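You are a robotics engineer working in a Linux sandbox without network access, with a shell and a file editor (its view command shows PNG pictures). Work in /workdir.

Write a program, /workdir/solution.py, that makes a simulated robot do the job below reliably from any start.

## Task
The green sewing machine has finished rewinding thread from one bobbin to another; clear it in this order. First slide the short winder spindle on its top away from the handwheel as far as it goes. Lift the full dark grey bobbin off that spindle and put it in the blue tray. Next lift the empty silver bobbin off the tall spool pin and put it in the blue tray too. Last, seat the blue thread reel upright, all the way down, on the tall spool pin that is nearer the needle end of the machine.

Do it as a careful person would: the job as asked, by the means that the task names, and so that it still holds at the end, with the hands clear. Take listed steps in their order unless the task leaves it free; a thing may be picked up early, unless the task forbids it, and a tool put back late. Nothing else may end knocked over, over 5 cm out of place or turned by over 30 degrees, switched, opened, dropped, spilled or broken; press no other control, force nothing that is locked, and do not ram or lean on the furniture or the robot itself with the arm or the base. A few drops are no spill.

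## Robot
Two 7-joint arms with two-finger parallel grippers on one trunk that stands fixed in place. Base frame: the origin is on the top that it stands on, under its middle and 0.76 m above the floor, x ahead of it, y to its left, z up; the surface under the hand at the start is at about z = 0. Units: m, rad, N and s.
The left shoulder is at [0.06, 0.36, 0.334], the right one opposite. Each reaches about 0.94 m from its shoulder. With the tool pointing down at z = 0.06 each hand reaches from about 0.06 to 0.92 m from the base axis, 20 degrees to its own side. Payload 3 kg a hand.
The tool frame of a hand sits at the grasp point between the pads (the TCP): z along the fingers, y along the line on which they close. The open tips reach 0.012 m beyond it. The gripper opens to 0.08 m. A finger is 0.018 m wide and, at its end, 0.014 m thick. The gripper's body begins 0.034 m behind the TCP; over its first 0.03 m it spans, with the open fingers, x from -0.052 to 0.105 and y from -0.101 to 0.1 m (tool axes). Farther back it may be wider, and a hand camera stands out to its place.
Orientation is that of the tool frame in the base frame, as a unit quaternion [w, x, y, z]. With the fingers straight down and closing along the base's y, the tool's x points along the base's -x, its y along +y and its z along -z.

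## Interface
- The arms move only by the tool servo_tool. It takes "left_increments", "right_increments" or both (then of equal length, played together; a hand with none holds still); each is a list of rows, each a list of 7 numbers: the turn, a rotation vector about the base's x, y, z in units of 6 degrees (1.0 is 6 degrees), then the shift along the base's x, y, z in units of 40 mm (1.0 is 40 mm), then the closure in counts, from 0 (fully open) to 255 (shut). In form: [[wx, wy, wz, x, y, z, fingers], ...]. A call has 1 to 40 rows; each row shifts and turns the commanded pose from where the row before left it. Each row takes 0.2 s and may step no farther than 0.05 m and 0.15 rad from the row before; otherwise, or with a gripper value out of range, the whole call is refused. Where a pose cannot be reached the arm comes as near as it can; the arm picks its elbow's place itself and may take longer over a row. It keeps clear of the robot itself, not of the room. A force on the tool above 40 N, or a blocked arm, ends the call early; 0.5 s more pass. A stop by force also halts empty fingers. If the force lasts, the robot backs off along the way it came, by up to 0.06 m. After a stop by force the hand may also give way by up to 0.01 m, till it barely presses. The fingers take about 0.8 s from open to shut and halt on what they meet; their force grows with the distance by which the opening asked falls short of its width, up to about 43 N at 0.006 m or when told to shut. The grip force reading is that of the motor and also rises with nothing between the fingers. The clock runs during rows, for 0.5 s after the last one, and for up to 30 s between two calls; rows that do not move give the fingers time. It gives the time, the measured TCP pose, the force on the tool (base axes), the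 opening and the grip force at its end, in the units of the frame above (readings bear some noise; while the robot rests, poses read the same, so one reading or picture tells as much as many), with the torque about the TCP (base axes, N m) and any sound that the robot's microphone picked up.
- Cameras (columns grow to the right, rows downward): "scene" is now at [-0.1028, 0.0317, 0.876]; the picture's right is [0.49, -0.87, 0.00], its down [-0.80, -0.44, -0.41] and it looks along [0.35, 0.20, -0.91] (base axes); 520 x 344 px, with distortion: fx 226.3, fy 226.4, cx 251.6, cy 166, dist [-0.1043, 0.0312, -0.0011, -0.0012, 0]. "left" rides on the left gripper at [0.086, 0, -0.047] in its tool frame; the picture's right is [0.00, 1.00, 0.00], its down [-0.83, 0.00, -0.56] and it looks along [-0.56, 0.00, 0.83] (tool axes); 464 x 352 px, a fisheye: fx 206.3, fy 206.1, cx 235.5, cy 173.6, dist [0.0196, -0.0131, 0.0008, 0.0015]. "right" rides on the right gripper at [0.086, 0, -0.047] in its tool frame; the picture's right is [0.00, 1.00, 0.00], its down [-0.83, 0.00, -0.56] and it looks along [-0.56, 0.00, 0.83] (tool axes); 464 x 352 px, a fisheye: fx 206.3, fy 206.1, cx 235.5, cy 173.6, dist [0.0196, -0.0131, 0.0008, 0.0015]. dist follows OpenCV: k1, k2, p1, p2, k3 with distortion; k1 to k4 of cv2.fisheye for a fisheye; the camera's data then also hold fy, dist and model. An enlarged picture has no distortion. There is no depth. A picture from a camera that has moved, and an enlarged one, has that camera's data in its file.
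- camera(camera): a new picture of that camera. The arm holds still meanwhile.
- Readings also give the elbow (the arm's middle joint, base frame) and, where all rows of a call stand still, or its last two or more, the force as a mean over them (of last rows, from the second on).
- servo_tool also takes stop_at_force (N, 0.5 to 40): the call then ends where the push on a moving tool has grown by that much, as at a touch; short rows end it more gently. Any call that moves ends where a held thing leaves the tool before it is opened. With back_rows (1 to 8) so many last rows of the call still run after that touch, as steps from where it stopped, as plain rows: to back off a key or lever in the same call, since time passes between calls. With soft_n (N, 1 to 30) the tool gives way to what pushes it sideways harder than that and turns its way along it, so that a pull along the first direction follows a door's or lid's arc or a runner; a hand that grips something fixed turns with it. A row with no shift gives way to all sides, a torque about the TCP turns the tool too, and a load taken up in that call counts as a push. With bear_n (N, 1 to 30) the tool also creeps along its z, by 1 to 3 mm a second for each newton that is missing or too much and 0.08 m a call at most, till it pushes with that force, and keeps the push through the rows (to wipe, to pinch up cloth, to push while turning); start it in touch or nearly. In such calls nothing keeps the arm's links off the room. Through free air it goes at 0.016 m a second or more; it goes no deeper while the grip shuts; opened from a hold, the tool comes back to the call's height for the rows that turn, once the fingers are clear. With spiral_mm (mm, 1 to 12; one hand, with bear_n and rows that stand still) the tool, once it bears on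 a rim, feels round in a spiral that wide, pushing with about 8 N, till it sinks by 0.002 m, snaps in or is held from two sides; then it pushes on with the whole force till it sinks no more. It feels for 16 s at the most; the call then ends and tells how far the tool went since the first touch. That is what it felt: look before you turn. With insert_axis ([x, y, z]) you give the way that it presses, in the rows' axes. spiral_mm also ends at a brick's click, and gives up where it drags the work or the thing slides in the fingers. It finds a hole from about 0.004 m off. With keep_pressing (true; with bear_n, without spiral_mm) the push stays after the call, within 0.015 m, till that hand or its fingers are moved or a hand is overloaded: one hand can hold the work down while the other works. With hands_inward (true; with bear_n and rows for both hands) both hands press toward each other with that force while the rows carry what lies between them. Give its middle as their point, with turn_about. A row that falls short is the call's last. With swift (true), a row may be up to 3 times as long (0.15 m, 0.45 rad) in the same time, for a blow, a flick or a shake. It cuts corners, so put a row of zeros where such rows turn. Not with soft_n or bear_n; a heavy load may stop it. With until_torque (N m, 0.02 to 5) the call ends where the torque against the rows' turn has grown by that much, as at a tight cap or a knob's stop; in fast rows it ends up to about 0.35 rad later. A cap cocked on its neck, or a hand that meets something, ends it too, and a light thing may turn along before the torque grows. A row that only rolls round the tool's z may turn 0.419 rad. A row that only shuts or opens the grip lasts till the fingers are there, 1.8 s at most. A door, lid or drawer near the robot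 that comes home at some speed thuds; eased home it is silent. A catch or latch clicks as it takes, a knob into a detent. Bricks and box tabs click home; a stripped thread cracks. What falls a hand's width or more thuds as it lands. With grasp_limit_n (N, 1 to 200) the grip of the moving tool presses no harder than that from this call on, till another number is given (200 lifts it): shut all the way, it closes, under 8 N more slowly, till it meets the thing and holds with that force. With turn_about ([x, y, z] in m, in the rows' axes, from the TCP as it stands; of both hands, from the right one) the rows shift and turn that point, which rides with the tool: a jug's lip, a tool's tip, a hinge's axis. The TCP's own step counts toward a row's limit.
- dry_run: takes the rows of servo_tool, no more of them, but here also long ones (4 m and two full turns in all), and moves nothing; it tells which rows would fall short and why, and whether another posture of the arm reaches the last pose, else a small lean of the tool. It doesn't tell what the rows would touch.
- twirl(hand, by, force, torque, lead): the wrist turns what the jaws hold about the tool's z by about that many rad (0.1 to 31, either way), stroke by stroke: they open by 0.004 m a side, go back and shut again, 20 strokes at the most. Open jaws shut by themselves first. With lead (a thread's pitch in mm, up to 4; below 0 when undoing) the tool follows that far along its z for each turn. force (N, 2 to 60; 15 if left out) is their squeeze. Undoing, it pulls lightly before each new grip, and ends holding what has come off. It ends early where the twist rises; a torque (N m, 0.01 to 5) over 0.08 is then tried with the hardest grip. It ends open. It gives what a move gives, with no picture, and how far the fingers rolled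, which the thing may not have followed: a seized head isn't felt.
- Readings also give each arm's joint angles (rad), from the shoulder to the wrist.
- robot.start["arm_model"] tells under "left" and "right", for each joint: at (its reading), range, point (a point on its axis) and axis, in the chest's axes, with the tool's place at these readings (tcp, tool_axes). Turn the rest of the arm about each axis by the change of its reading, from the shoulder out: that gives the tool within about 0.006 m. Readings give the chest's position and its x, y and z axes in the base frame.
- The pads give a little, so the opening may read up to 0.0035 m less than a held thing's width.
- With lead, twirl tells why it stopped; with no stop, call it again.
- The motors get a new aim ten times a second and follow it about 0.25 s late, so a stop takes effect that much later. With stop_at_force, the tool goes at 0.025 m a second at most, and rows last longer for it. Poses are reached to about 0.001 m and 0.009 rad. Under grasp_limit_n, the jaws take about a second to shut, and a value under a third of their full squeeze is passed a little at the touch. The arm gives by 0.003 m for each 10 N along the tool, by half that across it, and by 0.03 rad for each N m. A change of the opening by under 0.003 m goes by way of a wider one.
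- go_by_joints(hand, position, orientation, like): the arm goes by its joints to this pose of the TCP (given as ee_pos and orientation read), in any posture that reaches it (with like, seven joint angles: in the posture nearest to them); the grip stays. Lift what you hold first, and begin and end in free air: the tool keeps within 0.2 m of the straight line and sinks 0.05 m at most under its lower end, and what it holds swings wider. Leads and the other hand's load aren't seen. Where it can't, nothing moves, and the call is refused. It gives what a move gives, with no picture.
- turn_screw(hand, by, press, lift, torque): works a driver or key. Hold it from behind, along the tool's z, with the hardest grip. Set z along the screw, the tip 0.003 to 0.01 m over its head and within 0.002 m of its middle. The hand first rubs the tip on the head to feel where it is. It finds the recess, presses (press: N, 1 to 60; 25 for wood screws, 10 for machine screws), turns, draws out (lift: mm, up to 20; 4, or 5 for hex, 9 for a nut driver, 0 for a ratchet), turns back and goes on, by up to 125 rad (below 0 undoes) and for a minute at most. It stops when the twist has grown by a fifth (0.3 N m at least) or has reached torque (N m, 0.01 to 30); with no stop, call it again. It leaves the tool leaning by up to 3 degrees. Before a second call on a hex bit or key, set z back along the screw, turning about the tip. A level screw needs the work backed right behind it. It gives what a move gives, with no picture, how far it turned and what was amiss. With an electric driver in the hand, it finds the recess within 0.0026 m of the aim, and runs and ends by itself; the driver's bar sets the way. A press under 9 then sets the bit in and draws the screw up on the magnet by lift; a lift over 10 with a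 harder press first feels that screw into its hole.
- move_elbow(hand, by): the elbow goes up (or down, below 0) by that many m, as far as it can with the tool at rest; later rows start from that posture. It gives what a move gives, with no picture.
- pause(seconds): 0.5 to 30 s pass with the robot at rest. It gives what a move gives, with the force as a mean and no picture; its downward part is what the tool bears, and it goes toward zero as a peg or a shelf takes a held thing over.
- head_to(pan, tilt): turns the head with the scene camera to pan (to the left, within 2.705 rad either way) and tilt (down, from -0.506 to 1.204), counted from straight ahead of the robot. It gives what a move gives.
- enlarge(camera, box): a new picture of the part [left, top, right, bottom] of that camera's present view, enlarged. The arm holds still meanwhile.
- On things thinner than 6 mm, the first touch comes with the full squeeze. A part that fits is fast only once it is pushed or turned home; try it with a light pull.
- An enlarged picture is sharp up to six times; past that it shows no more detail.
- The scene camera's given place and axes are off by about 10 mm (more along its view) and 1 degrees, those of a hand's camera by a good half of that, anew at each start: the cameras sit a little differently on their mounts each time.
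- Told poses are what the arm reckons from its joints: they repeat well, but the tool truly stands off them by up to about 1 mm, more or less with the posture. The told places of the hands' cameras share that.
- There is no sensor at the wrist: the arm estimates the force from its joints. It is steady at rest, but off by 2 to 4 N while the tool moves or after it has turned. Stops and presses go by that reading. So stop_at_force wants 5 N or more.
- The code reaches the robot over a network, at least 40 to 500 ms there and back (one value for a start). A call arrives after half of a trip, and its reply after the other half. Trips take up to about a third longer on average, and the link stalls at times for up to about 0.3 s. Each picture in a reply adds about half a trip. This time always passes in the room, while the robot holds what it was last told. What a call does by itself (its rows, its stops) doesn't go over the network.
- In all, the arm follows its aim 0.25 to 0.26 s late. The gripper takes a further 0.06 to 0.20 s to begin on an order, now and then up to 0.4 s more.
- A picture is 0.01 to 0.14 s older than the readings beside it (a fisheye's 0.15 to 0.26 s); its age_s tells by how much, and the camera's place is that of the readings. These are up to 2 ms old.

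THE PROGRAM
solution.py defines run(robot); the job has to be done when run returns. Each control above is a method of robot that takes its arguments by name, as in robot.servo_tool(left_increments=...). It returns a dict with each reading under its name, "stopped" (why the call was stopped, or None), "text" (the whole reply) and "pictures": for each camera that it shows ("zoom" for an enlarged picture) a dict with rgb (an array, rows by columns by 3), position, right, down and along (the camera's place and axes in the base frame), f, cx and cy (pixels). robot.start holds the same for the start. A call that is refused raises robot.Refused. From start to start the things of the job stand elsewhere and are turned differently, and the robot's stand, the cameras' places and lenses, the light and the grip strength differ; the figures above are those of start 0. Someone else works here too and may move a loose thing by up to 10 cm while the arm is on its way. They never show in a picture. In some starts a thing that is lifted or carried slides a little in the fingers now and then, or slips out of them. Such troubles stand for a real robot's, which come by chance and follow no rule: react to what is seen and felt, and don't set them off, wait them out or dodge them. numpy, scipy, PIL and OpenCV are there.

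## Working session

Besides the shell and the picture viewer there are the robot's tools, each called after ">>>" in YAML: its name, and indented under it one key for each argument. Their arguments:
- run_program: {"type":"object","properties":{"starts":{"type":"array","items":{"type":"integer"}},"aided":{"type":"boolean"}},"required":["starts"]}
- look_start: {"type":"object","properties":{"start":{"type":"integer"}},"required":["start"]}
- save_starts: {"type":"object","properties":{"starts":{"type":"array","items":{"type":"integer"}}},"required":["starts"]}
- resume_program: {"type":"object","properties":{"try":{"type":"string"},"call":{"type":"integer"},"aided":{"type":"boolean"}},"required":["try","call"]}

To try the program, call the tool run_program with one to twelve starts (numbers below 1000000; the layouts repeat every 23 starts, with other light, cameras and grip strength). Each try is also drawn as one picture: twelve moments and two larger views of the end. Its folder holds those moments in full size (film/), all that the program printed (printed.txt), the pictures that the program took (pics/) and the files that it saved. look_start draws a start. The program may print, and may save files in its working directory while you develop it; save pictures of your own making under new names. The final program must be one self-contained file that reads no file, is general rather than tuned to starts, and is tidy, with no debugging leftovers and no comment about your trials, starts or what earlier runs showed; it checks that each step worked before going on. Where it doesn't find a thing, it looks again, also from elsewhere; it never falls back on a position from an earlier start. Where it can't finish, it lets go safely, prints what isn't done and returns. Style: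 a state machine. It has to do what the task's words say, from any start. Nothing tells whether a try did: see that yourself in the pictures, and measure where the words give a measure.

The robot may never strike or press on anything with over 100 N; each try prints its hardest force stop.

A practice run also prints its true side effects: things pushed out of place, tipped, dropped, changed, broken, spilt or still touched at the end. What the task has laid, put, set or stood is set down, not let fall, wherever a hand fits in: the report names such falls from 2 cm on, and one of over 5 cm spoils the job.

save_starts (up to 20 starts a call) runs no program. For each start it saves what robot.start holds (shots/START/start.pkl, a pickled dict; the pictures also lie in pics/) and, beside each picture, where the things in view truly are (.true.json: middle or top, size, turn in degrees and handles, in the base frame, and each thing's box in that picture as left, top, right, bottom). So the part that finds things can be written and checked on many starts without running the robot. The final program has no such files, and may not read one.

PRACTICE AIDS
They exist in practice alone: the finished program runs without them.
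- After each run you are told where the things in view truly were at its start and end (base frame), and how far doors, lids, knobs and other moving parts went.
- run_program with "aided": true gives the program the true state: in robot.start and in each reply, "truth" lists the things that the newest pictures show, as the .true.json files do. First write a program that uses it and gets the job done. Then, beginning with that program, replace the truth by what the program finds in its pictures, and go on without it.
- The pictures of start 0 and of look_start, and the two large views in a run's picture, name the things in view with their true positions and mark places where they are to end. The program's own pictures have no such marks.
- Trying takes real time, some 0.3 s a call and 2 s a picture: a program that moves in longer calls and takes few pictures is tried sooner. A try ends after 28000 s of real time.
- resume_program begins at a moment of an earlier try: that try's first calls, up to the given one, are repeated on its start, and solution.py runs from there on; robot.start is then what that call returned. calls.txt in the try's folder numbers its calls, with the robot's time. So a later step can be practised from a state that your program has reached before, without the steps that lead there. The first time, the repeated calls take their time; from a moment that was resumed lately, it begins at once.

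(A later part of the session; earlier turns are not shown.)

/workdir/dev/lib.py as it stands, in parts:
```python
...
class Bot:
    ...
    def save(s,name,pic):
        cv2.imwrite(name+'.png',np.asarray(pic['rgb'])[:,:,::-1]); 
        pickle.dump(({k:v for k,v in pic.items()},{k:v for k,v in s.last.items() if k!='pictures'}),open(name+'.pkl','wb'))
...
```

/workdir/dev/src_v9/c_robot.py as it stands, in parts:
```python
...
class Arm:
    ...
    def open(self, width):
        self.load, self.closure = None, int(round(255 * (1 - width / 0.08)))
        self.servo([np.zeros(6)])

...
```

View /workdir/view/winder_end.png

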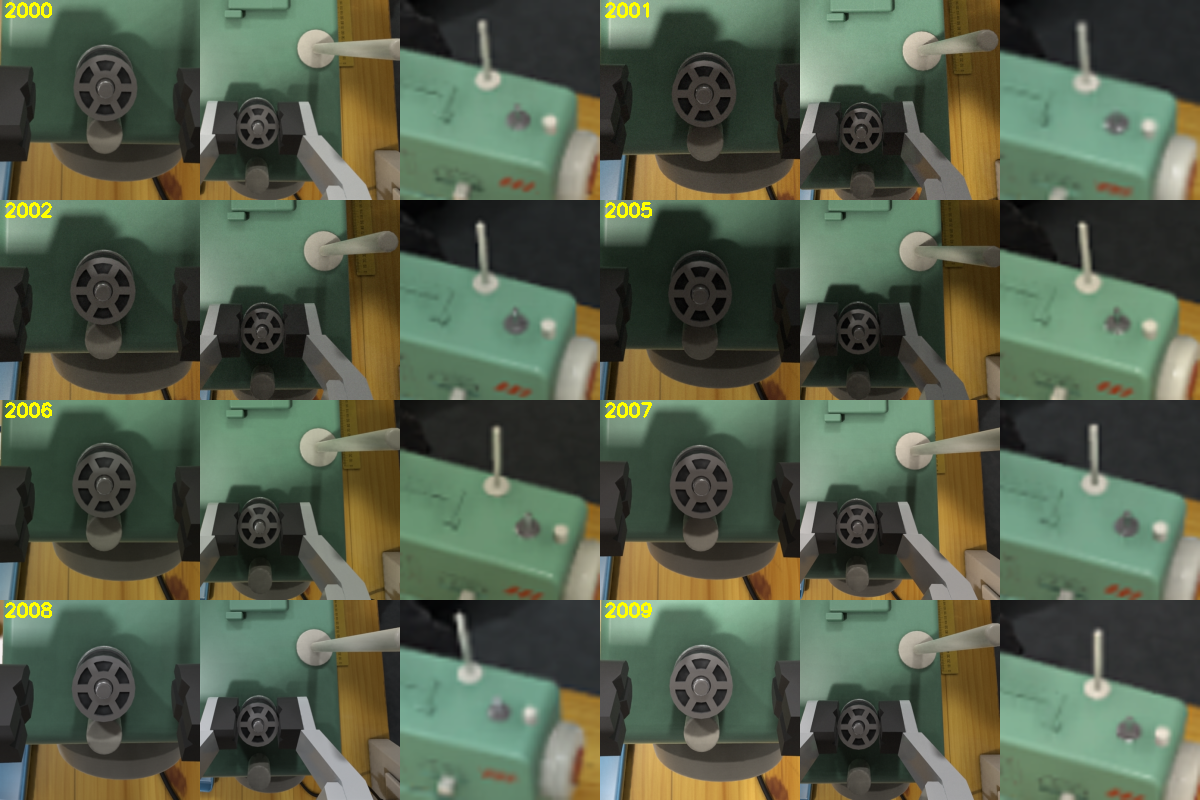

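>>> run_program:
  starts: [2012,2013,2014,2015,2016,2017,2018,2019,2020,2021,2022,2023]

```text
start 2012: the program ran to its end; ended at 205 s after 137 calls; force stops 0; side effects: none; picture: runs/066_start2012/film.png
truly, at the start (base frame, m): green sewing machine bobbin winder middle [0.312, 0.229, 0.278], slid to 0.011 (shut 0.0, open 0.011); bobbin middle [0.312, 0.229, 0.287], turned 0.0 degrees; blue bobbin tray top [0.18, 0.07, 0.003], turned 85.0 degrees; empty bobbin middle [0.34, 0.402, 0.285], turned 0.0 degrees; thread reel middle [0.039, 0.188, 0.028], turned 106.0 degrees; green sewing machine left spool pin top [0.34, 0.402, 0.279], turned -90.0 degrees; green sewing machine carry grip middle [0.318, 0.338, 0.28], turned to -0.0 degrees (shut 0.0, open 90.0); green sewing machine tension dial middle [0.265, 0.433, 0.228], turned to 60.0 degrees (shut 0.0, open 180.0); green sewing machine winder shaft middle [0.312, 0.229, 0.283], turned to 0.0 degrees (shut 0.0, open 360.0); green sewing machine presser foot lever middle [0.383, 0.492, 0.151], turned to 70.0 degrees (shut 0.0, open 70.0); green sewing machine handwheel middle [0.32, 0.187, 0.218], turned to -0.0 degrees (shut 0.0, open 360.0); green sewing machine middle [0.317, 0.386, 0.172], turned -90.0 degrees
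truly, at the end (base frame, m): bobbin middle [0.196, 0.051, 0.01], turned 85.0 degrees; blue bobbin tray top [0.181, 0.07, 0.003], turned 85.0 degrees; empty bobbin middle [0.18, 0.089, 0.01], turned 19.0 degrees; thread reel middle [0.34, 0.402, 0.307], turned 156.0 degrees; green sewing machine left spool pin top [0.34, 0.402, 0.279], turned -90.0 degrees; green sewing machine presser foot lever middle [0.383, 0.492, 0.151], turned to 69.8 degrees (shut 0.0, open 70.0); green sewing machine carry grip middle [0.318, 0.338, 0.28], turned to -0.0 degrees (shut 0.0, open 90.0); lid middle [0.515, 0.69, 0.069], turned -90.0 degrees; green sewing machine tension dial middle [0.265, 0.433, 0.228], turned to 60.0 degrees (shut 0.0, open 180.0); button jar middle [0.515, 0.69, 0.037], turned -90.0 degrees; green sewing machine presser foot middle [0.31, 0.494, 0.111], slid to 0.007 (shut 0.0, open 0.007)
truly, parts that move: green sewing machine bobbin winder slides from 0 (shut) to 11 (open) mm: 11 at the start, -0 to 11 on the way, 0 at the end; green sewing machine carry grip turns from 0 (shut) to 90 (open) degrees: -0 at the start, -0 to -0 on the way, -0 at the end; green sewing machine tension dial turns from 0 (shut) to 180 (open) degrees: 60 at the start, 60 to 60 on the way, 60 at the end; green sewing machine winder shaft turns from 0 (shut) to 360 (open) degrees: 0 at the start, -0.8 to 9.2 on the way, -0.8 at the end; green sewing machine presser foot lever turns from 0 (shut) to 70 (open) degrees: 70 at the start, 69.8 to 70 on the way, 69.8 at the end; green sewing machine handwheel turns from 0 (shut) to 360 (open) degrees: -0 at the start, -0 to -0 on the way, -0 at the end; green sewing machine stitch length slider slides from 0 (shut) to 33 (open) mm: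 22 at the start, 22 to 22 on the way, 22 at the end; green sewing machine stitch dial turns from 0 (shut) to 250 (open) degrees: 0 at the start, 0 to 0 on the way, 0 at the end
done: slide the winder spindle to its stop
done: put the full bobbin in the tray
done: put the empty bobbin in the tray
done: seat the thread reel on its spool pin

start 2013: the program ran to its end; ended at 229 s after 141 calls; force stops 0; side effects: none; picture: runs/066_start2013/film.png
truly, at the start (base frame, m): bobbin middle [0.362, 0.179, 0.287], turned 0.0 degrees; blue bobbin tray top [0.23, 0.02, 0.003], turned 85.0 degrees; empty bobbin middle [0.39, 0.352, 0.285], turned 0.0 degrees; thread reel middle [0.112, 0.205, 0.028], turned 21.0 degrees; green sewing machine left spool pin top [0.39, 0.352, 0.279], turned -90.0 degrees; green sewing machine carry grip middle [0.368, 0.288, 0.28], turned to -0.0 degrees (shut 0.0, open 90.0); green sewing machine tension dial middle [0.315, 0.383, 0.228], turned to 60.0 degrees (shut 0.0, open 180.0); green sewing machine handwheel middle [0.37, 0.137, 0.218], turned to -0.0 degrees (shut 0.0, open 360.0); green sewing machine stitch length slider middle [0.314, 0.229, 0.223], slid to 0.022 (shut 0.0, open 0.033)
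truly, at the end (base frame, m): bobbin middle [0.247, 0.0, 0.01], turned 85.0 degrees; blue bobbin tray top [0.23, 0.02, 0.003], turned 85.0 degrees; empty bobbin middle [0.227, 0.036, 0.01], turned 165.0 degrees; thread reel middle [0.39, 0.352, 0.307], turned 96.0 degrees; green sewing machine left spool pin top [0.39, 0.352, 0.279], turned -90.0 degrees; green sewing machine presser foot lever middle [0.433, 0.442, 0.151], turned to 69.8 degrees (shut 0.0, open 70.0); lid middle [0.565, 0.64, 0.069], turned -90.0 degrees; green sewing machine tension dial middle [0.315, 0.383, 0.228], turned to 60.0 degrees (shut 0.0, open 180.0); green sewing machine carry grip middle [0.368, 0.288, 0.28], turned to -0.0 degrees (shut 0.0, open 90.0); thread cone middle [0.485, 0.67, 0.048], turned 0.0 degrees; button jar middle [0.565, 0.64, 0.037], turned -90.0 degrees; green sewing machine presser foot middle [0.36, 0.444, 0.111], slid to 0.007 (shut 0.0, open 0.007)
truly, parts that move: green sewing machine carry grip turns from 0 (shut) to 90 (open) degrees: -0 at the start, -0 to -0 on the way, -0 at the end; green sewing machine tension dial turns from 0 (shut) to 180 (open) degrees: 60 at the start, 60 to 60 on the way, 60 at the end; green sewing machine handwheel turns from 0 (shut) to 360 (open) degrees: -0 at the start, -0 to -0 on the way, -0 at the end; green sewing machine stitch length slider slides from 0 (shut) to 33 (open) mm: 22 at the start, 22 to 22 on the way, 22 at the end; green sewing machine presser foot slides from 0 (shut) to 7 (open) mm: 7 at the start, 7 to 7 on the way, 7 at the end; green sewing machine stitch dial turns from 0 (shut) to 250 (open) degrees: 0 at the start, 0 to 0 on the way, 0 at the end; green sewing machine reverse lever slides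 from 0 (shut) to 12 (open) mm: -0 at the start, -0 to -0 on the way, -0 at the end; green sewing machine bobbin cover slides from 0 (shut) to 27 (open) mm: 0 at the start, 0 to 0 on the way, 0 at the end
done: slide the winder spindle to its stop
done: put the full bobbin in the tray
done: put the empty bobbin in the tray
done: seat the thread reel on its spool pin

start 2014: the program ran to its end; ended at 226 s after 135 calls; force stops 0; side effects: none; picture: runs/066_start2014/film.png
truly, at the start (base frame, m): bobbin middle [0.362, 0.179, 0.287], turned 0.0 degrees; blue bobbin tray top [0.23, 0.02, 0.003], turned 85.0 degrees; empty bobbin middle [0.39, 0.352, 0.285], turned 0.0 degrees; thread reel middle [0.108, 0.072, 0.028], turned 113.0 degrees; green sewing machine left spool pin top [0.39, 0.352, 0.279], turned -90.0 degrees; green sewing machine carry grip middle [0.368, 0.288, 0.28], turned to -0.0 degrees (shut 0.0, open 90.0); green sewing machine tension dial middle [0.315, 0.383, 0.228], turned to 60.0 degrees (shut 0.0, open 180.0); green sewing machine handwheel middle [0.37, 0.137, 0.218], turned to -0.0 degrees (shut 0.0, open 360.0); green sewing machine stitch length slider middle [0.314, 0.229, 0.223], slid to 0.022 (shut 0.0, open 0.033)
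truly, at the end (base frame, m): bobbin middle [0.245, 0.001, 0.01], turned 86.0 degrees; blue bobbin tray top [0.23, 0.02, 0.003], turned 85.0 degrees; empty bobbin middle [0.228, 0.039, 0.01], turned -24.0 degrees; thread reel middle [0.39, 0.352, 0.307], turned 112.0 degrees; green sewing machine left spool pin top [0.39, 0.352, 0.279], turned -90.0 degrees; green sewing machine presser foot lever middle [0.433, 0.442, 0.151], turned to 69.9 degrees (shut 0.0, open 70.0); lid middle [0.565, 0.64, 0.069], turned -90.0 degrees; green sewing machine tension dial middle [0.315, 0.383, 0.228], turned to 60.0 degrees (shut 0.0, open 180.0); green sewing machine carry grip middle [0.368, 0.288, 0.28], turned to -0.0 degrees (shut 0.0, open 90.0); green sewing machine needle bar middle [0.347, 0.44, 0.131], slid to 0.0003 (shut 0.0, open 0.028); thread cone middle [0.485, 0.67, 0.048], turned 0.0 degrees; button jar middle [0.565, 0.64, 0.037], turned -90.0 degrees; green sewing machine presser foot middle [0.36, 0.444, 0.111], slid to 0.007 (shut 0.0, open 0.007)
truly, parts that move: green sewing machine carry grip turns from 0 (shut) to 90 (open) degrees: -0 at the start, -0 to -0 on the way, -0 at the end; green sewing machine tension dial turns from 0 (shut) to 180 (open) degrees: 60 at the start, 60 to 60 on the way, 60 at the end; green sewing machine handwheel turns from 0 (shut) to 360 (open) degrees: -0 at the start, -0 to -0 on the way, -0 at the end; green sewing machine stitch length slider slides from 0 (shut) to 33 (open) mm: 22 at the start, 22 to 22 on the way, 22 at the end; green sewing machine stitch dial turns from 0 (shut) to 250 (open) degrees: 0 at the start, 0 to 0 on the way, 0 at the end; green sewing machine reverse lever slides from 0 (shut) to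 12 (open) mm: -0 at the start, -0 to -0 on the way, -0 at the end; green sewing machine bobbin cover slides from 0 (shut) to 27 (open) mm: 0 at the start, 0 to 0 on the way, 0 at the end; green sewing machine bobbin winder slides from 0 (shut) to 11 (open) mm: 11 at the start, -0 to 11 on the way, -0 at the end
done: slide the winder spindle to its stop
done: put the full bobbin in the tray
done: put the empty bobbin in the tray
done: seat the thread reel on its spool pin

start 2015: the program ran to its end; ended at 284 s after 165 calls; force stops 0; side effects: none; picture: runs/066_start2015/film.png
truly, at the start (base frame, m): bobbin middle [0.362, 0.129, 0.287], turned 0.0 degrees; blue bobbin tray top [0.23, -0.03, 0.003], turned 85.0 degrees; empty bobbin middle [0.39, 0.302, 0.285], turned 0.0 degrees; thread reel middle [0.207, 0.231, 0.028], turned 150.0 degrees; green sewing machine left spool pin top [0.39, 0.302, 0.279], turned -90.0 degrees; green sewing machine carry grip middle [0.368, 0.238, 0.28], turned to -0.0 degrees (shut 0.0, open 90.0); green sewing machine handwheel middle [0.37, 0.087, 0.218], turned to -0.0 degrees (shut 0.0, open 360.0); green sewing machine stitch length slider middle [0.314, 0.179, 0.223], slid to 0.022 (shut 0.0, open 0.033); green sewing machine tension dial middle [0.315, 0.333, 0.228], turned to 60.0 degrees (shut 0.0, open 180.0)
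truly, at the end (base frame, m): green sewing machine bobbin winder middle [0.362, 0.14, 0.278], slid to 0.0 (shut 0.0, open 0.011); bobbin middle [0.244, -0.05, 0.01], turned 86.0 degrees; blue bobbin tray top [0.23, -0.03, 0.003], turned 85.0 degrees; empty bobbin middle [0.228, -0.013, 0.01], turned -24.0 degrees; thread reel middle [0.39, 0.302, 0.307], turned -122.0 degrees; green sewing machine left spool pin top [0.39, 0.302, 0.279], turned -90.0 degrees; lid middle [0.565, 0.59, 0.069], turned -90.0 degrees; green sewing machine presser foot lever middle [0.433, 0.392, 0.151], turned to 69.8 degrees (shut 0.0, open 70.0); thread cone middle [0.485, 0.62, 0.048], turned 0.0 degrees; button jar middle [0.565, 0.59, 0.037], turned -90.0 degrees; green sewing machine tension dial middle [0.315, 0.333, 0.228], turned to 60.0 degrees (shut 0.0, open 180.0); green sewing machine needle bar middle [0.347, 0.39, 0.131], slid to 0.0004 (shut 0.0, open 0.028); green sewing machine carry grip middle [0.368, 0.238, 0.28], turned to -0.0 degrees (shut 0.0, open 90.0); thread reel middle [0.545, 0.71, 0.028], turned 0.0 degrees
truly, parts that move: green sewing machine carry grip turns from 0 (shut) to 90 (open) degrees: -0 at the start, -0 to -0 on the way, -0 at the end; green sewing machine handwheel turns from 0 (shut) to 360 (open) degrees: -0 at the start, -0 to -0 on the way, -0 at the end; green sewing machine stitch length slider slides from 0 (shut) to 33 (open) mm: 22 at the start, 22 to 22 on the way, 22 at the end; green sewing machine tension dial turns from 0 (shut) to 180 (open) degrees: 60 at the start, 60 to 60 on the way, 60 at the end; green sewing machine presser foot lever turns from 0 (shut) to 70 (open) degrees: 70 at the start, 69.8 to 70 on the way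, 69.8 at the end; green sewing machine stitch dial turns from 0 (shut) to 250 (open) degrees: 0 at the start, 0 to 0 on the way, 0 at the end; green sewing machine reverse lever slides from 0 (shut) to 12 (open) mm: -0 at the start, -0 to -0 on the way, -0 at the end; green sewing machine bobbin cover slides from 0 (shut) to 27 (open) mm: 0 at the start, 0 to 0 on the way, 0 at the end
done: slide the winder spindle to its stop
done: put the full bobbin in the tray
done: put the empty bobbin in the tray
done: seat the thread reel on its spool pin

start 2016: the program ran to its end; ended at 268 s after 157 calls; force stops 0; side effects: none; picture: runs/066_start2016/film.png
truly, at the start (base frame, m): bobbin middle [0.362, 0.179, 0.287], turned 0.0 degrees; blue bobbin tray top [0.23, 0.02, 0.003], turned 85.0 degrees; empty bobbin middle [0.39, 0.352, 0.285], turned 0.0 degrees; thread reel middle [0.16, 0.197, 0.028], turned 45.0 degrees; green sewing machine left spool pin top [0.39, 0.352, 0.279], turned -90.0 degrees; green sewing machine carry grip middle [0.368, 0.288, 0.28], turned to -0.0 degrees (shut 0.0, open 90.0); green sewing machine tension dial middle [0.315, 0.383, 0.228], turned to 60.0 degrees (shut 0.0, open 180.0); green sewing machine handwheel middle [0.37, 0.137, 0.218], turned to -0.0 degrees (shut 0.0, open 360.0)
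truly, at the end (base frame, m): bobbin middle [0.247, 0.002, 0.01], turned 86.0 degrees; blue bobbin tray top [0.23, 0.02, 0.003], turned 85.0 degrees; empty bobbin middle [0.227, 0.037, 0.01], turned 165.0 degrees; thread reel middle [0.389, 0.352, 0.307], turned 112.0 degrees; green sewing machine left spool pin top [0.39, 0.352, 0.279], turned -90.0 degrees; green sewing machine presser foot lever middle [0.433, 0.442, 0.151], turned to 69.8 degrees (shut 0.0, open 70.0); lid middle [0.565, 0.64, 0.069], turned -90.0 degrees; green sewing machine tension dial middle [0.315, 0.383, 0.228], turned to 60.0 degrees (shut 0.0, open 180.0); green sewing machine carry grip middle [0.368, 0.288, 0.28], turned to -0.0 degrees (shut 0.0, open 90.0); thread cone middle [0.485, 0.67, 0.048], turned 0.0 degrees; button jar middle [0.565, 0.64, 0.037], turned -90.0 degrees; green sewing machine presser foot middle [0.36, 0.444, 0.111], slid to 0.007 (shut 0.0, open 0.007)
truly, parts that move: green sewing machine carry grip turns from 0 (shut) to 90 (open) degrees: -0 at the start, -0 to -0 on the way, -0 at the end; green sewing machine tension dial turns from 0 (shut) to 180 (open) degrees: 60 at the start, 60 to 60 on the way, 60 at the end; green sewing machine handwheel turns from 0 (shut) to 360 (open) degrees: -0 at the start, -0 to -0 on the way, 0 at the end; green sewing machine stitch length slider slides from 0 (shut) to 33 (open) mm: 22 at the start, 22 to 22 on the way, 22 at the end; green sewing machine presser foot slides from 0 (shut) to 7 (open) mm: 7 at the start, 7 to 7 on the way, 7 at the end; green sewing machine stitch dial turns from 0 (shut) to 250 (open) degrees: 0 at the start, 0 to 0 on the way, 0 at the end; green sewing machine reverse lever slides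 from 0 (shut) to 12 (open) mm: -0 at the start, -0 to -0 on the way, -0 at the end; green sewing machine bobbin cover slides from 0 (shut) to 27 (open) mm: 0 at the start, 0 to 0 on the way, 0 at the end
done: slide the winder spindle to its stop
done: put the full bobbin in the tray
done: put the empty bobbin in the tray
take_reel: the reel is no longer where it was
done: seat the thread reel on its spool pin

start 2017: the program ran to its end; ended at 246 s after 138 calls; force stops 0; side effects: none; picture: runs/066_start2017/film.png
truly, at the start (base frame, m): bobbin middle [0.362, 0.229, 0.287], turned 0.0 degrees; blue bobbin tray top [0.23, 0.07, 0.003], turned 85.0 degrees; empty bobbin middle [0.39, 0.402, 0.285], turned 0.0 degrees; thread reel middle [0.038, 0.176, 0.028], turned 24.0 degrees; green sewing machine left spool pin top [0.39, 0.402, 0.279], turned -90.0 degrees; green sewing machine handwheel middle [0.37, 0.187, 0.218], turned to -0.0 degrees (shut 0.0, open 360.0); green sewing machine carry grip middle [0.368, 0.338, 0.28], turned to -0.0 degrees (shut 0.0, open 90.0); green sewing machine stitch length slider middle [0.314, 0.279, 0.223], slid to 0.022 (shut 0.0, open 0.033); green sewing machine tension dial middle [0.315, 0.433, 0.228], turned to 60.0 degrees (shut 0.0, open 180.0)
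truly, at the end (base frame, m): bobbin middle [0.245, 0.049, 0.01], turned 85.0 degrees; blue bobbin tray top [0.23, 0.07, 0.003], turned 85.0 degrees; empty bobbin middle [0.215, 0.088, 0.01], turned 175.0 degrees; thread reel middle [0.39, 0.402, 0.307], turned 94.0 degrees; green sewing machine left spool pin top [0.39, 0.402, 0.279], turned -90.0 degrees; green sewing machine presser foot lever middle [0.433, 0.492, 0.151], turned to 69.8 degrees (shut 0.0, open 70.0); green sewing machine carry grip middle [0.368, 0.338, 0.28], turned to -0.0 degrees (shut 0.0, open 90.0); green sewing machine tension dial middle [0.316, 0.433, 0.228], turned to 60.0 degrees (shut 0.0, open 180.0); lid middle [0.565, 0.69, 0.069], turned -90.0 degrees; green sewing machine presser foot middle [0.36, 0.494, 0.111], slid to 0.007 (shut 0.0, open 0.007); button jar middle [0.565, 0.69, 0.037], turned -90.0 degrees; thread cone middle [0.485, 0.72, 0.048], turned 0.0 degrees; green sewing machine winder shaft middle [0.362, 0.24, 0.283], turned to -3.8 degrees (shut 0.0, open 360.0); green sewing machine middle [0.367, 0.386, 0.172], turned -90.0 degrees
truly, parts that move: green sewing machine handwheel turns from 0 (shut) to 360 (open) degrees: -0 at the start, -0 to -0 on the way, 0 at the end; green sewing machine carry grip turns from 0 (shut) to 90 (open) degrees: -0 at the start, -0 to -0 on the way, -0 at the end; green sewing machine stitch length slider slides from 0 (shut) to 33 (open) mm: 22 at the start, 22 to 22 on the way, 22 at the end; green sewing machine tension dial turns from 0 (shut) to 180 (open) degrees: 60 at the start, 60 to 60 on the way, 60 at the end; green sewing machine presser foot lever turns from 0 (shut) to 70 (open) degrees: 70 at the start, 69.8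 to 70 on the way, 69.8 at the end; green sewing machine stitch dial turns from 0 (shut) to 250 (open) degrees: 0 at the start, 0 to 0 on the way, 0 at the end; green sewing machine reverse lever slides from 0 (shut) to 12 (open) mm: -0 at the start, -0 to -0 on the way, -0 at the end; green sewing machine bobbin cover slides from 0 (shut) to 27 (open) mm: 0 at the start, 0 to 0 on the way, 0 at the end
done: slide the winder spindle to its stop
done: put the full bobbin in the tray
done: put the empty bobbin in the tray
done: seat the thread reel on its spool pin

start 2018: the program ran to its end; ended at 279 s after 156 calls; force stops 0; side effects: none; picture: runs/066_start2018/film.png
truly, at the start (base frame, m): bobbin middle [0.312, 0.229, 0.287], turned 0.0 degrees; blue bobbin tray top [0.18, 0.07, 0.003], turned 85.0 degrees; empty bobbin middle [0.34, 0.402, 0.285], turned 0.0 degrees; thread reel middle [0.061, 0.221, 0.028], turned 172.0 degrees; green sewing machine left spool pin top [0.34, 0.402, 0.279], turned -90.0 degrees; green sewing machine carry grip middle [0.318, 0.338, 0.28], turned to -0.0 degrees (shut 0.0, open 90.0); green sewing machine tension dial middle [0.265, 0.433, 0.228], turned to 60.0 degrees (shut 0.0, open 180.0); green sewing machine presser foot lever middle [0.383, 0.492, 0.151], turned to 70.0 degrees (shut 0.0, open 70.0); green sewing machine handwheel middle [0.32, 0.187, 0.218], turned to -0.0 degrees (shut 0.0, open 360.0); green sewing machine stitch length slider middle [0.264, 0.279, 0.223], slid to 0.022 (shut 0.0, open 0.033); green sewing machine middle [0.317, 0.386, 0.172], turned -90.0 degrees
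truly, at the end (base frame, m): bobbin middle [0.199, 0.05, 0.01], turned 46.0 degrees; blue bobbin tray top [0.181, 0.07, 0.003], turned 85.0 degrees; empty bobbin middle [0.185, 0.085, 0.01], turned -20.0 degrees; thread reel middle [0.34, 0.402, 0.307], turned -149.0 degrees; green sewing machine left spool pin top [0.34, 0.402, 0.279], turned -90.0 degrees; green sewing machine presser foot lever middle [0.383, 0.492, 0.151], turned to 69.8 degrees (shut 0.0, open 70.0); green sewing machine carry grip middle [0.318, 0.338, 0.28], turned to -0.0 degrees (shut 0.0, open 90.0); lid middle [0.515, 0.69, 0.069], turned -90.0 degrees; green sewing machine tension dial middle [0.266, 0.433, 0.228], turned to 60.0 degrees (shut 0.0, open 180.0); green sewing machine needle bar middle [0.297, 0.49, 0.131], slid to 0.0004 (shut 0.0, open 0.028); button jar middle [0.515, 0.69, 0.037], turned -90.0 degrees; green sewing machine presser foot middle [0.31, 0.494, 0.111], slid to 0.007 (shut 0.0, open 0.007)
truly, parts that move: green sewing machine carry grip turns from 0 (shut) to 90 (open) degrees: -0 at the start, -0 to -0 on the way, -0 at the end; green sewing machine tension dial turns from 0 (shut) to 180 (open) degrees: 60 at the start, 60 to 60 on the way, 60 at the end; green sewing machine presser foot lever turns from 0 (shut) to 70 (open) degrees: 70 at the start, 69.8 to 70 on the way, 69.8 at the end; green sewing machine handwheel turns from 0 (shut) to 360 (open) degrees: -0 at the start, -0 to -0 on the way, -0 at the end; green sewing machine stitch length slider slides from 0 (shut) to 33 (open) mm: 22 at the start, 22 to 22 on the way, 22 at the end; green sewing machine stitch dial turns from 0 (shut) to 250 (open) degrees: 0 at the start, 0 to 0 on the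 way, 0 at the end; green sewing machine reverse lever slides from 0 (shut) to 12 (open) mm: -0 at the start, -0 to -0 on the way, -0 at the end; green sewing machine bobbin winder slides from 0 (shut) to 11 (open) mm: 11 at the start, -0 to 11 on the way, 0 at the end
done: slide the winder spindle to its stop
done: put the full bobbin in the tray
done: put the empty bobbin in the tray
done: seat the thread reel on its spool pin

start 2019: the program ran to its end; ended at 252 s after 137 calls; force stops 0; side effects: none; picture: runs/066_start2019/film.png
truly, at the start (base frame, m): green sewing machine bobbin winder middle [0.362, 0.229, 0.278], slid to 0.011 (shut 0.0, open 0.011); bobbin middle [0.362, 0.229, 0.287], turned 0.0 degrees; blue bobbin tray top [0.23, 0.07, 0.003], turned 85.0 degrees; empty bobbin middle [0.39, 0.402, 0.285], turned 0.0 degrees; thread reel middle [0.066, 0.202, 0.028], turned -108.0 degrees; green sewing machine left spool pin top [0.39, 0.402, 0.279], turned -90.0 degrees; green sewing machine winder shaft middle [0.362, 0.229, 0.283], turned to 0.0 degrees (shut 0.0, open 360.0); green sewing machine carry grip middle [0.368, 0.338, 0.28], turned to -0.0 degrees (shut 0.0, open 90.0); green sewing machine tension dial middle [0.315, 0.433, 0.228], turned to 60.0 degrees (shut 0.0, open 180.0); green sewing machine handwheel middle [0.37, 0.187, 0.218], turned to -0.0 degrees (shut 0.0, open 360.0); green sewing machine plug middle [0.578, 0.02, 0.1], turned -90.0 degrees; green sewing machine presser foot lever middle [0.433, 0.492, 0.151], turned to 70.0 degrees (shut 0.0, open 70.0); iron plug middle [0.578, -0.12, 0.1], turned -90.0 degrees
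truly, at the end (base frame, m): bobbin middle [0.249, 0.052, 0.01], turned 84.0 degrees; blue bobbin tray top [0.23, 0.07, 0.003], turned 85.0 degrees; empty bobbin middle [0.214, 0.091, 0.01], turned 176.0 degrees; thread reel middle [0.39, 0.402, 0.307], turned -31.0 degrees; green sewing machine left spool pin top [0.39, 0.402, 0.279], turned -90.0 degrees; green sewing machine carry grip middle [0.368, 0.338, 0.28], turned to -0.0 degrees (shut 0.0, open 90.0); green sewing machine tension dial middle [0.316, 0.433, 0.228], turned to 60.0 degrees (shut 0.0, open 180.0); lid middle [0.565, 0.69, 0.069], turned -90.0 degrees; green sewing machine presser foot middle [0.36, 0.494, 0.111], slid to 0.007 (shut 0.0, open 0.007); button jar middle [0.565, 0.69, 0.037], turned -90.0 degrees; thread cone middle [0.485, 0.72, 0.048], turned 0.0 degrees; green sewing machine winder shaft middle [0.362, 0.24, 0.283], turned to -4.6 degrees (shut 0.0, open 360.0); green sewing machine middle [0.367, 0.386, 0.172], turned -90.0 degrees
truly, parts that move: green sewing machine bobbin winder slides from 0 (shut) to 11 (open) mm: 11 at the start, -0 to 11 on the way, 0 at the end; green sewing machine winder shaft turns from 0 (shut) to 360 (open) degrees: 0 at the start, -13.6 to 0 on the way, -4.6 at the end; green sewing machine carry grip turns from 0 (shut) to 90 (open) degrees: -0 at the start, -0 to -0 on the way, -0 at the end; green sewing machine tension dial turns from 0 (shut) to 180 (open) degrees: 60 at the start, 60 to 60 on the way, 60 at the end; green sewing machine handwheel turns from 0 (shut) to 360 (open) degrees: -0 at the start, -0 to -0 on the way, 0 at the end; green sewing machine presser foot lever turns from 0 (shut) to 70 (open) degrees: 70 at the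 start, 69.8 to 70 on the way, 69.8 at the end; green sewing machine presser foot slides from 0 (shut) to 7 (open) mm: 7 at the start, 7 to 7 on the way, 7 at the end; green sewing machine stitch length slider slides from 0 (shut) to 33 (open) mm: 22 at the start, 22 to 22 on the way, 22 at the end
done: slide the winder spindle to its stop
done: put the full bobbin in the tray
done: put the empty bobbin in the tray
done: seat the thread reel on its spool pin

start 2020: the program ran to its end; ended at 245 s after 138 calls; force stops 0; side effects: none; picture: runs/066_start2020/film.png
truly, at the start (base frame, m): bobbin middle [0.312, 0.229, 0.287], turned 0.0 degrees; blue bobbin tray top [0.18, 0.07, 0.003], turned 85.0 degrees; empty bobbin middle [0.34, 0.402, 0.285], turned 0.0 degrees; thread reel middle [0.28, 0.107, 0.028], turned -61.0 degrees; green sewing machine left spool pin top [0.34, 0.402, 0.279], turned -90.0 degrees; green sewing machine carry grip middle [0.318, 0.338, 0.28], turned to -0.0 degrees (shut 0.0, open 90.0); green sewing machine tension dial middle [0.265, 0.433, 0.228], turned to 60.0 degrees (shut 0.0, open 180.0); green sewing machine stitch length slider middle [0.264, 0.279, 0.223], slid to 0.022 (shut 0.0, open 0.033); green sewing machine handwheel middle [0.32, 0.187, 0.218], turned to -0.0 degrees (shut 0.0, open 360.0); green sewing machine middle [0.317, 0.386, 0.172], turned -90.0 degrees
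truly, at the end (base frame, m): bobbin middle [0.188, 0.091, 0.01], turned -86.0 degrees; blue bobbin tray top [0.18, 0.07, 0.003], turned 85.0 degrees; empty bobbin middle [0.192, 0.05, 0.01], turned 6.0 degrees; thread reel middle [0.34, 0.402, 0.307], turned 0.0 degrees; green sewing machine left spool pin top [0.34, 0.402, 0.279], turned -90.0 degrees; green sewing machine presser foot lever middle [0.383, 0.492, 0.151], turned to 69.8 degrees (shut 0.0, open 70.0); green sewing machine carry grip middle [0.318, 0.338, 0.28], turned to -0.0 degrees (shut 0.0, open 90.0); lid middle [0.515, 0.69, 0.069], turned -90.0 degrees; green sewing machine tension dial middle [0.266, 0.433, 0.228], turned to 60.0 degrees (shut 0.0, open 180.0); green sewing machine needle bar middle [0.297, 0.49, 0.131], slid to 0.0006 (shut 0.0, open 0.028); button jar middle [0.515, 0.69, 0.037], turned -90.0 degrees; green sewing machine presser foot middle [0.31, 0.494, 0.111], slid to 0.007 (shut 0.0, open 0.007)
truly, parts that move: green sewing machine carry grip turns from 0 (shut) to 90 (open) degrees: -0 at the start, -0 to -0 on the way, -0 at the end; green sewing machine tension dial turns from 0 (shut) to 180 (open) degrees: 60 at the start, 60 to 60 on the way, 60 at the end; green sewing machine stitch length slider slides from 0 (shut) to 33 (open) mm: 22 at the start, 22 to 22 on the way, 22 at the end; green sewing machine handwheel turns from 0 (shut) to 360 (open) degrees: -0 at the start, -0 to -0 on the way, 0 at the end; green sewing machine presser foot slides from 0 (shut) to 7 (open) mm: 7 at the start, 7 to 7 on the way, 7 at the end; green sewing machine stitch dial turns from 0 (shut) to 250 (open) degrees: 0 at the start, 0 to 0 on the way, 0 at the end; green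 sewing machine reverse lever slides from 0 (shut) to 12 (open) mm: -0 at the start, -0 to -0 on the way, -0 at the end; green sewing machine bobbin cover slides from 0 (shut) to 27 (open) mm: 0 at the start, 0 to 0 on the way, 0 at the end
done: slide the winder spindle to its stop
done: put the full bobbin in the tray
done: put the empty bobbin in the tray
done: seat the thread reel on its spool pin

start 2021: the program ran to its end; ended at 283 s after 159 calls; force stops 0; side effects: none; picture: runs/066_start2021/film.png
truly, at the start (base frame, m): bobbin middle [0.362, 0.179, 0.287], turned 0.0 degrees; blue bobbin tray top [0.23, 0.02, 0.003], turned 85.0 degrees; empty bobbin middle [0.39, 0.352, 0.285], turned 0.0 degrees; thread reel middle [0.151, 0.25, 0.028], turned 84.0 degrees; green sewing machine left spool pin top [0.39, 0.352, 0.279], turned -90.0 degrees; green sewing machine tension dial middle [0.315, 0.383, 0.228], turned to 60.0 degrees (shut 0.0, open 180.0); green sewing machine carry grip middle [0.368, 0.288, 0.28], turned to -0.0 degrees (shut 0.0, open 90.0); green sewing machine handwheel middle [0.37, 0.137, 0.218], turned to -0.0 degrees (shut 0.0, open 360.0); green sewing machine stitch length slider middle [0.314, 0.229, 0.223], slid to 0.022 (shut 0.0, open 0.033)
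truly, at the end (base frame, m): bobbin middle [0.246, 0.0, 0.01], turned 40.0 degrees; blue bobbin tray top [0.23, 0.02, 0.003], turned 85.0 degrees; empty bobbin middle [0.222, 0.034, 0.01], turned -176.0 degrees; thread reel middle [0.39, 0.351, 0.307], turned 155.0 degrees; green sewing machine left spool pin top [0.39, 0.352, 0.279], turned -90.0 degrees; green sewing machine presser foot lever middle [0.433, 0.442, 0.151], turned to 69.9 degrees (shut 0.0, open 70.0); lid middle [0.565, 0.64, 0.069], turned -90.0 degrees; green sewing machine tension dial middle [0.315, 0.383, 0.228], turned to 60.0 degrees (shut 0.0, open 180.0); green sewing machine carry grip middle [0.368, 0.288, 0.28], turned to -0.0 degrees (shut 0.0, open 90.0); thread cone middle [0.485, 0.67, 0.048], turned 0.0 degrees; button jar middle [0.565, 0.64, 0.037], turned -90.0 degrees; green sewing machine presser foot middle [0.36, 0.444, 0.111], slid to 0.007 (shut 0.0, open 0.007)
truly, parts that move: green sewing machine tension dial turns from 0 (shut) to 180 (open) degrees: 60 at the start, 60 to 60 on the way, 60 at the end; green sewing machine carry grip turns from 0 (shut) to 90 (open) degrees: -0 at the start, -0 to -0 on the way, -0 at the end; green sewing machine handwheel turns from 0 (shut) to 360 (open) degrees: -0 at the start, -0 to -0 on the way, -0 at the end; green sewing machine stitch length slider slides from 0 (shut) to 33 (open) mm: 22 at the start, 22 to 22 on the way, 22 at the end; green sewing machine stitch dial turns from 0 (shut) to 250 (open) degrees: 0 at the start, 0 to 0 on the way, 0 at the end; green sewing machine bobbin cover slides from 0 (shut) to 27 (open) mm: 0 at the start, 0 to 0 on the way, 0 at the end; green sewing machine reverse lever slides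 from 0 (shut) to 12 (open) mm: -0 at the start, -0 to -0 on the way, -0 at the end; green sewing machine bobbin winder slides from 0 (shut) to 11 (open) mm: 11 at the start, -0 to 11 on the way, -0 at the end
done: slide the winder spindle to its stop
done: put the full bobbin in the tray
done: put the empty bobbin in the tray
done: seat the thread reel on its spool pin

start 2022: the program ran to its end; ended at 230 s after 137 calls; force stops 0; side effects: none; picture: runs/066_start2022/film.png
truly, at the start (base frame, m): bobbin middle [0.312, 0.229, 0.287], turned 0.0 degrees; blue bobbin tray top [0.18, 0.07, 0.003], turned 85.0 degrees; empty bobbin middle [0.34, 0.402, 0.285], turned 0.0 degrees; thread reel middle [0.064, 0.063, 0.028], turned 131.0 degrees; green sewing machine left spool pin top [0.34, 0.402, 0.279], turned -90.0 degrees; green sewing machine carry grip middle [0.318, 0.338, 0.28], turned to -0.0 degrees (shut 0.0, open 90.0); green sewing machine tension dial middle [0.265, 0.433, 0.228], turned to 60.0 degrees (shut 0.0, open 180.0); green sewing machine handwheel middle [0.32, 0.187, 0.218], turned to -0.0 degrees (shut 0.0, open 360.0); green sewing machine presser foot lever middle [0.383, 0.492, 0.151], turned to 70.0 degrees (shut 0.0, open 70.0)
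truly, at the end (base frame, m): bobbin middle [0.196, 0.049, 0.01], turned 86.0 degrees; blue bobbin tray top [0.18, 0.07, 0.003], turned 85.0 degrees; empty bobbin middle [0.182, 0.085, 0.01], turned -24.0 degrees; thread reel middle [0.34, 0.402, 0.307], turned 74.0 degrees; green sewing machine left spool pin top [0.34, 0.402, 0.279], turned -90.0 degrees; green sewing machine carry grip middle [0.318, 0.338, 0.28], turned to -0.0 degrees (shut 0.0, open 90.0); lid middle [0.515, 0.69, 0.069], turned -90.0 degrees; green sewing machine tension dial middle [0.266, 0.433, 0.228], turned to 60.0 degrees (shut 0.0, open 180.0); green sewing machine needle bar middle [0.297, 0.49, 0.131], slid to 0.0004 (shut 0.0, open 0.028); button jar middle [0.515, 0.69, 0.037], turned -90.0 degrees; green sewing machine presser foot middle [0.31, 0.494, 0.111], slid to 0.007 (shut 0.0, open 0.007)
truly, parts that move: green sewing machine carry grip turns from 0 (shut) to 90 (open) degrees: -0 at the start, -0 to -0 on the way, -0 at the end; green sewing machine tension dial turns from 0 (shut) to 180 (open) degrees: 60 at the start, 60 to 60 on the way, 60 at the end; green sewing machine handwheel turns from 0 (shut) to 360 (open) degrees: -0 at the start, -0 to -0 on the way, 0 at the end; green sewing machine presser foot lever turns from 0 (shut) to 70 (open) degrees: 70 at the start, 69.8 to 70 on the way, 69.8 at the end; green sewing machine stitch length slider slides from 0 (shut) to 33 (open) mm: 22 at the start, 22 to 22 on the way, 22 at the end; green sewing machine stitch dial turns from 0 (shut) to 250 (open) degrees: 0 at the start, 0 to 0 on the way, 0 at the end; green sewing machine reverse lever slides from 0 (shut) to 12 (open) mm: -0 at the start, -0 to -0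 on the way, -0 at the end; green sewing machine bobbin winder slides from 0 (shut) to 11 (open) mm: 11 at the start, -0 to 11 on the way, 0 at the end
done: slide the winder spindle to its stop
done: put the full bobbin in the tray
done: put the empty bobbin in the tray
done: seat the thread reel on its spool pin

start 2023: the program ran to its end; ended at 214 s after 134 calls; force stops 0; side effects: none; picture: runs/066_start2023/film.png
truly, at the start (base frame, m): bobbin middle [0.362, 0.179, 0.287], turned 0.0 degrees; blue bobbin tray top [0.23, 0.02, 0.003], turned 85.0 degrees; empty bobbin middle [0.39, 0.352, 0.285], turned 0.0 degrees; thread reel middle [0.137, 0.172, 0.028], turned -7.0 degrees; green sewing machine left spool pin top [0.39, 0.352, 0.279], turned -90.0 degrees; green sewing machine handwheel middle [0.37, 0.137, 0.218], turned to -0.0 degrees (shut 0.0, open 360.0); green sewing machine carry grip middle [0.368, 0.288, 0.28], turned to -0.0 degrees (shut 0.0, open 90.0); green sewing machine tension dial middle [0.315, 0.383, 0.228], turned to 60.0 degrees (shut 0.0, open 180.0); green sewing machine stitch length slider middle [0.314, 0.229, 0.223], slid to 0.022 (shut 0.0, open 0.033); green sewing machine plug middle [0.578, -0.03, 0.1], turned -90.0 degrees
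truly, at the end (base frame, m): bobbin middle [0.247, 0.0, 0.01], turned 85.0 degrees; blue bobbin tray top [0.23, 0.02, 0.003], turned 85.0 degrees; empty bobbin middle [0.223, 0.035, 0.01], turned 166.0 degrees; thread reel middle [0.39, 0.352, 0.307], turned 85.0 degrees; green sewing machine left spool pin top [0.39, 0.352, 0.279], turned -90.0 degrees; green sewing machine presser foot lever middle [0.433, 0.442, 0.151], turned to 69.8 degrees (shut 0.0, open 70.0); lid middle [0.565, 0.64, 0.069], turned -90.0 degrees; green sewing machine tension dial middle [0.315, 0.383, 0.228], turned to 60.0 degrees (shut 0.0, open 180.0); green sewing machine carry grip middle [0.368, 0.287, 0.28], turned to -0.0 degrees (shut 0.0, open 90.0); thread cone middle [0.485, 0.67, 0.048], turned 0.0 degrees; button jar middle [0.565, 0.64, 0.037], turned -90.0 degrees; green sewing machine presser foot middle [0.36, 0.444, 0.111], slid to 0.007 (shut 0.0, open 0.007)
truly, parts that move: green sewing machine handwheel turns from 0 (shut) to 360 (open) degrees: -0 at the start, -0 to -0 on the way, -0 at the end; green sewing machine carry grip turns from 0 (shut) to 90 (open) degrees: -0 at the start, -0 to -0 on the way, -0 at the end; green sewing machine tension dial turns from 0 (shut) to 180 (open) degrees: 60 at the start, 60 to 60 on the way, 60 at the end; green sewing machine stitch length slider slides from 0 (shut) to 33 (open) mm: 22 at the start, 22 to 22 on the way, 22 at the end; green sewing machine presser foot lever turns from 0 (shut) to 70 (open) degrees: 70 at the start, 69.8 to 70 on the way, 69.8 at the end; green sewing machine stitch dial turns from 0 (shut) to 250 (open) degrees: 0 at the start, 0 to 0 on the way, 0 at the end; green sewing machine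 reverse lever slides from 0 (shut) to 12 (open) mm: -0 at the start, -0 to -0 on the way, -0 at the end; green sewing machine bobbin cover slides from 0 (shut) to 27 (open) mm: 0 at the start, 0 to 0 on the way, 0 at the end
done: slide the winder spindle to its stop
done: put the full bobbin in the tray
done: put the empty bobbin in the tray
done: seat the thread reel on its spool pin
```

```bash
cd /workdir; python3 dev/winder_end.py 'runs/066_*' 2012 2013 2016 2017 2020 2023; ls runs/066_start2016/pics | grep png | tr '\n' ' '; python3 - <<'E'
import glob,numpy as np,cv2
from PIL import Image
fs=sorted(glob.glob('/workdir/runs/066_start2016/pics/*.png'))[-18:]
ts=[]
for f in fs:
    t=cv2.resize(np.array(Image.open(f).convert('RGB')),(213,170),interpolation=cv2.INTER_AREA); cv2.putText(t,f.split('/')[-1][:-4],(3,14),0,.5,(255,255,0),1); ts.append(t)
Image.fromarray(np.vstack([np.hstack(ts[i:i+6]) for i in range(0,18,6)])).save('/workdir/view/s2016.png')
E
```

```text
(400, 640, 3)
000_left.png 000_right.png 000_scene.png 007_scene.png 012_zoom.png 014_left.png 016_zoom.png 018_zoom.png 025_left.png 026_zoom.png 035_zoom.png 039_zoom.png 045_zoom.png 053_left.png 054_zoom.png 057_left.png 068_left.png 069_zoom.png 078_zoom.png 082_zoom.png 094_left.png 095_zoom.png 098_left.png 108_left.png 109_zoom.png 114_zoom.png 115_zoom.png 125_zoom.png 127_zoom.png 138_left.png 139_zoom.png 142_zoom.png 143_zoom.png 144_zoom.png 145_zoom.png 154_zoom.png 156_zoom.png 170_zoom.png 171_zoom.png 186_zoom.png 
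```

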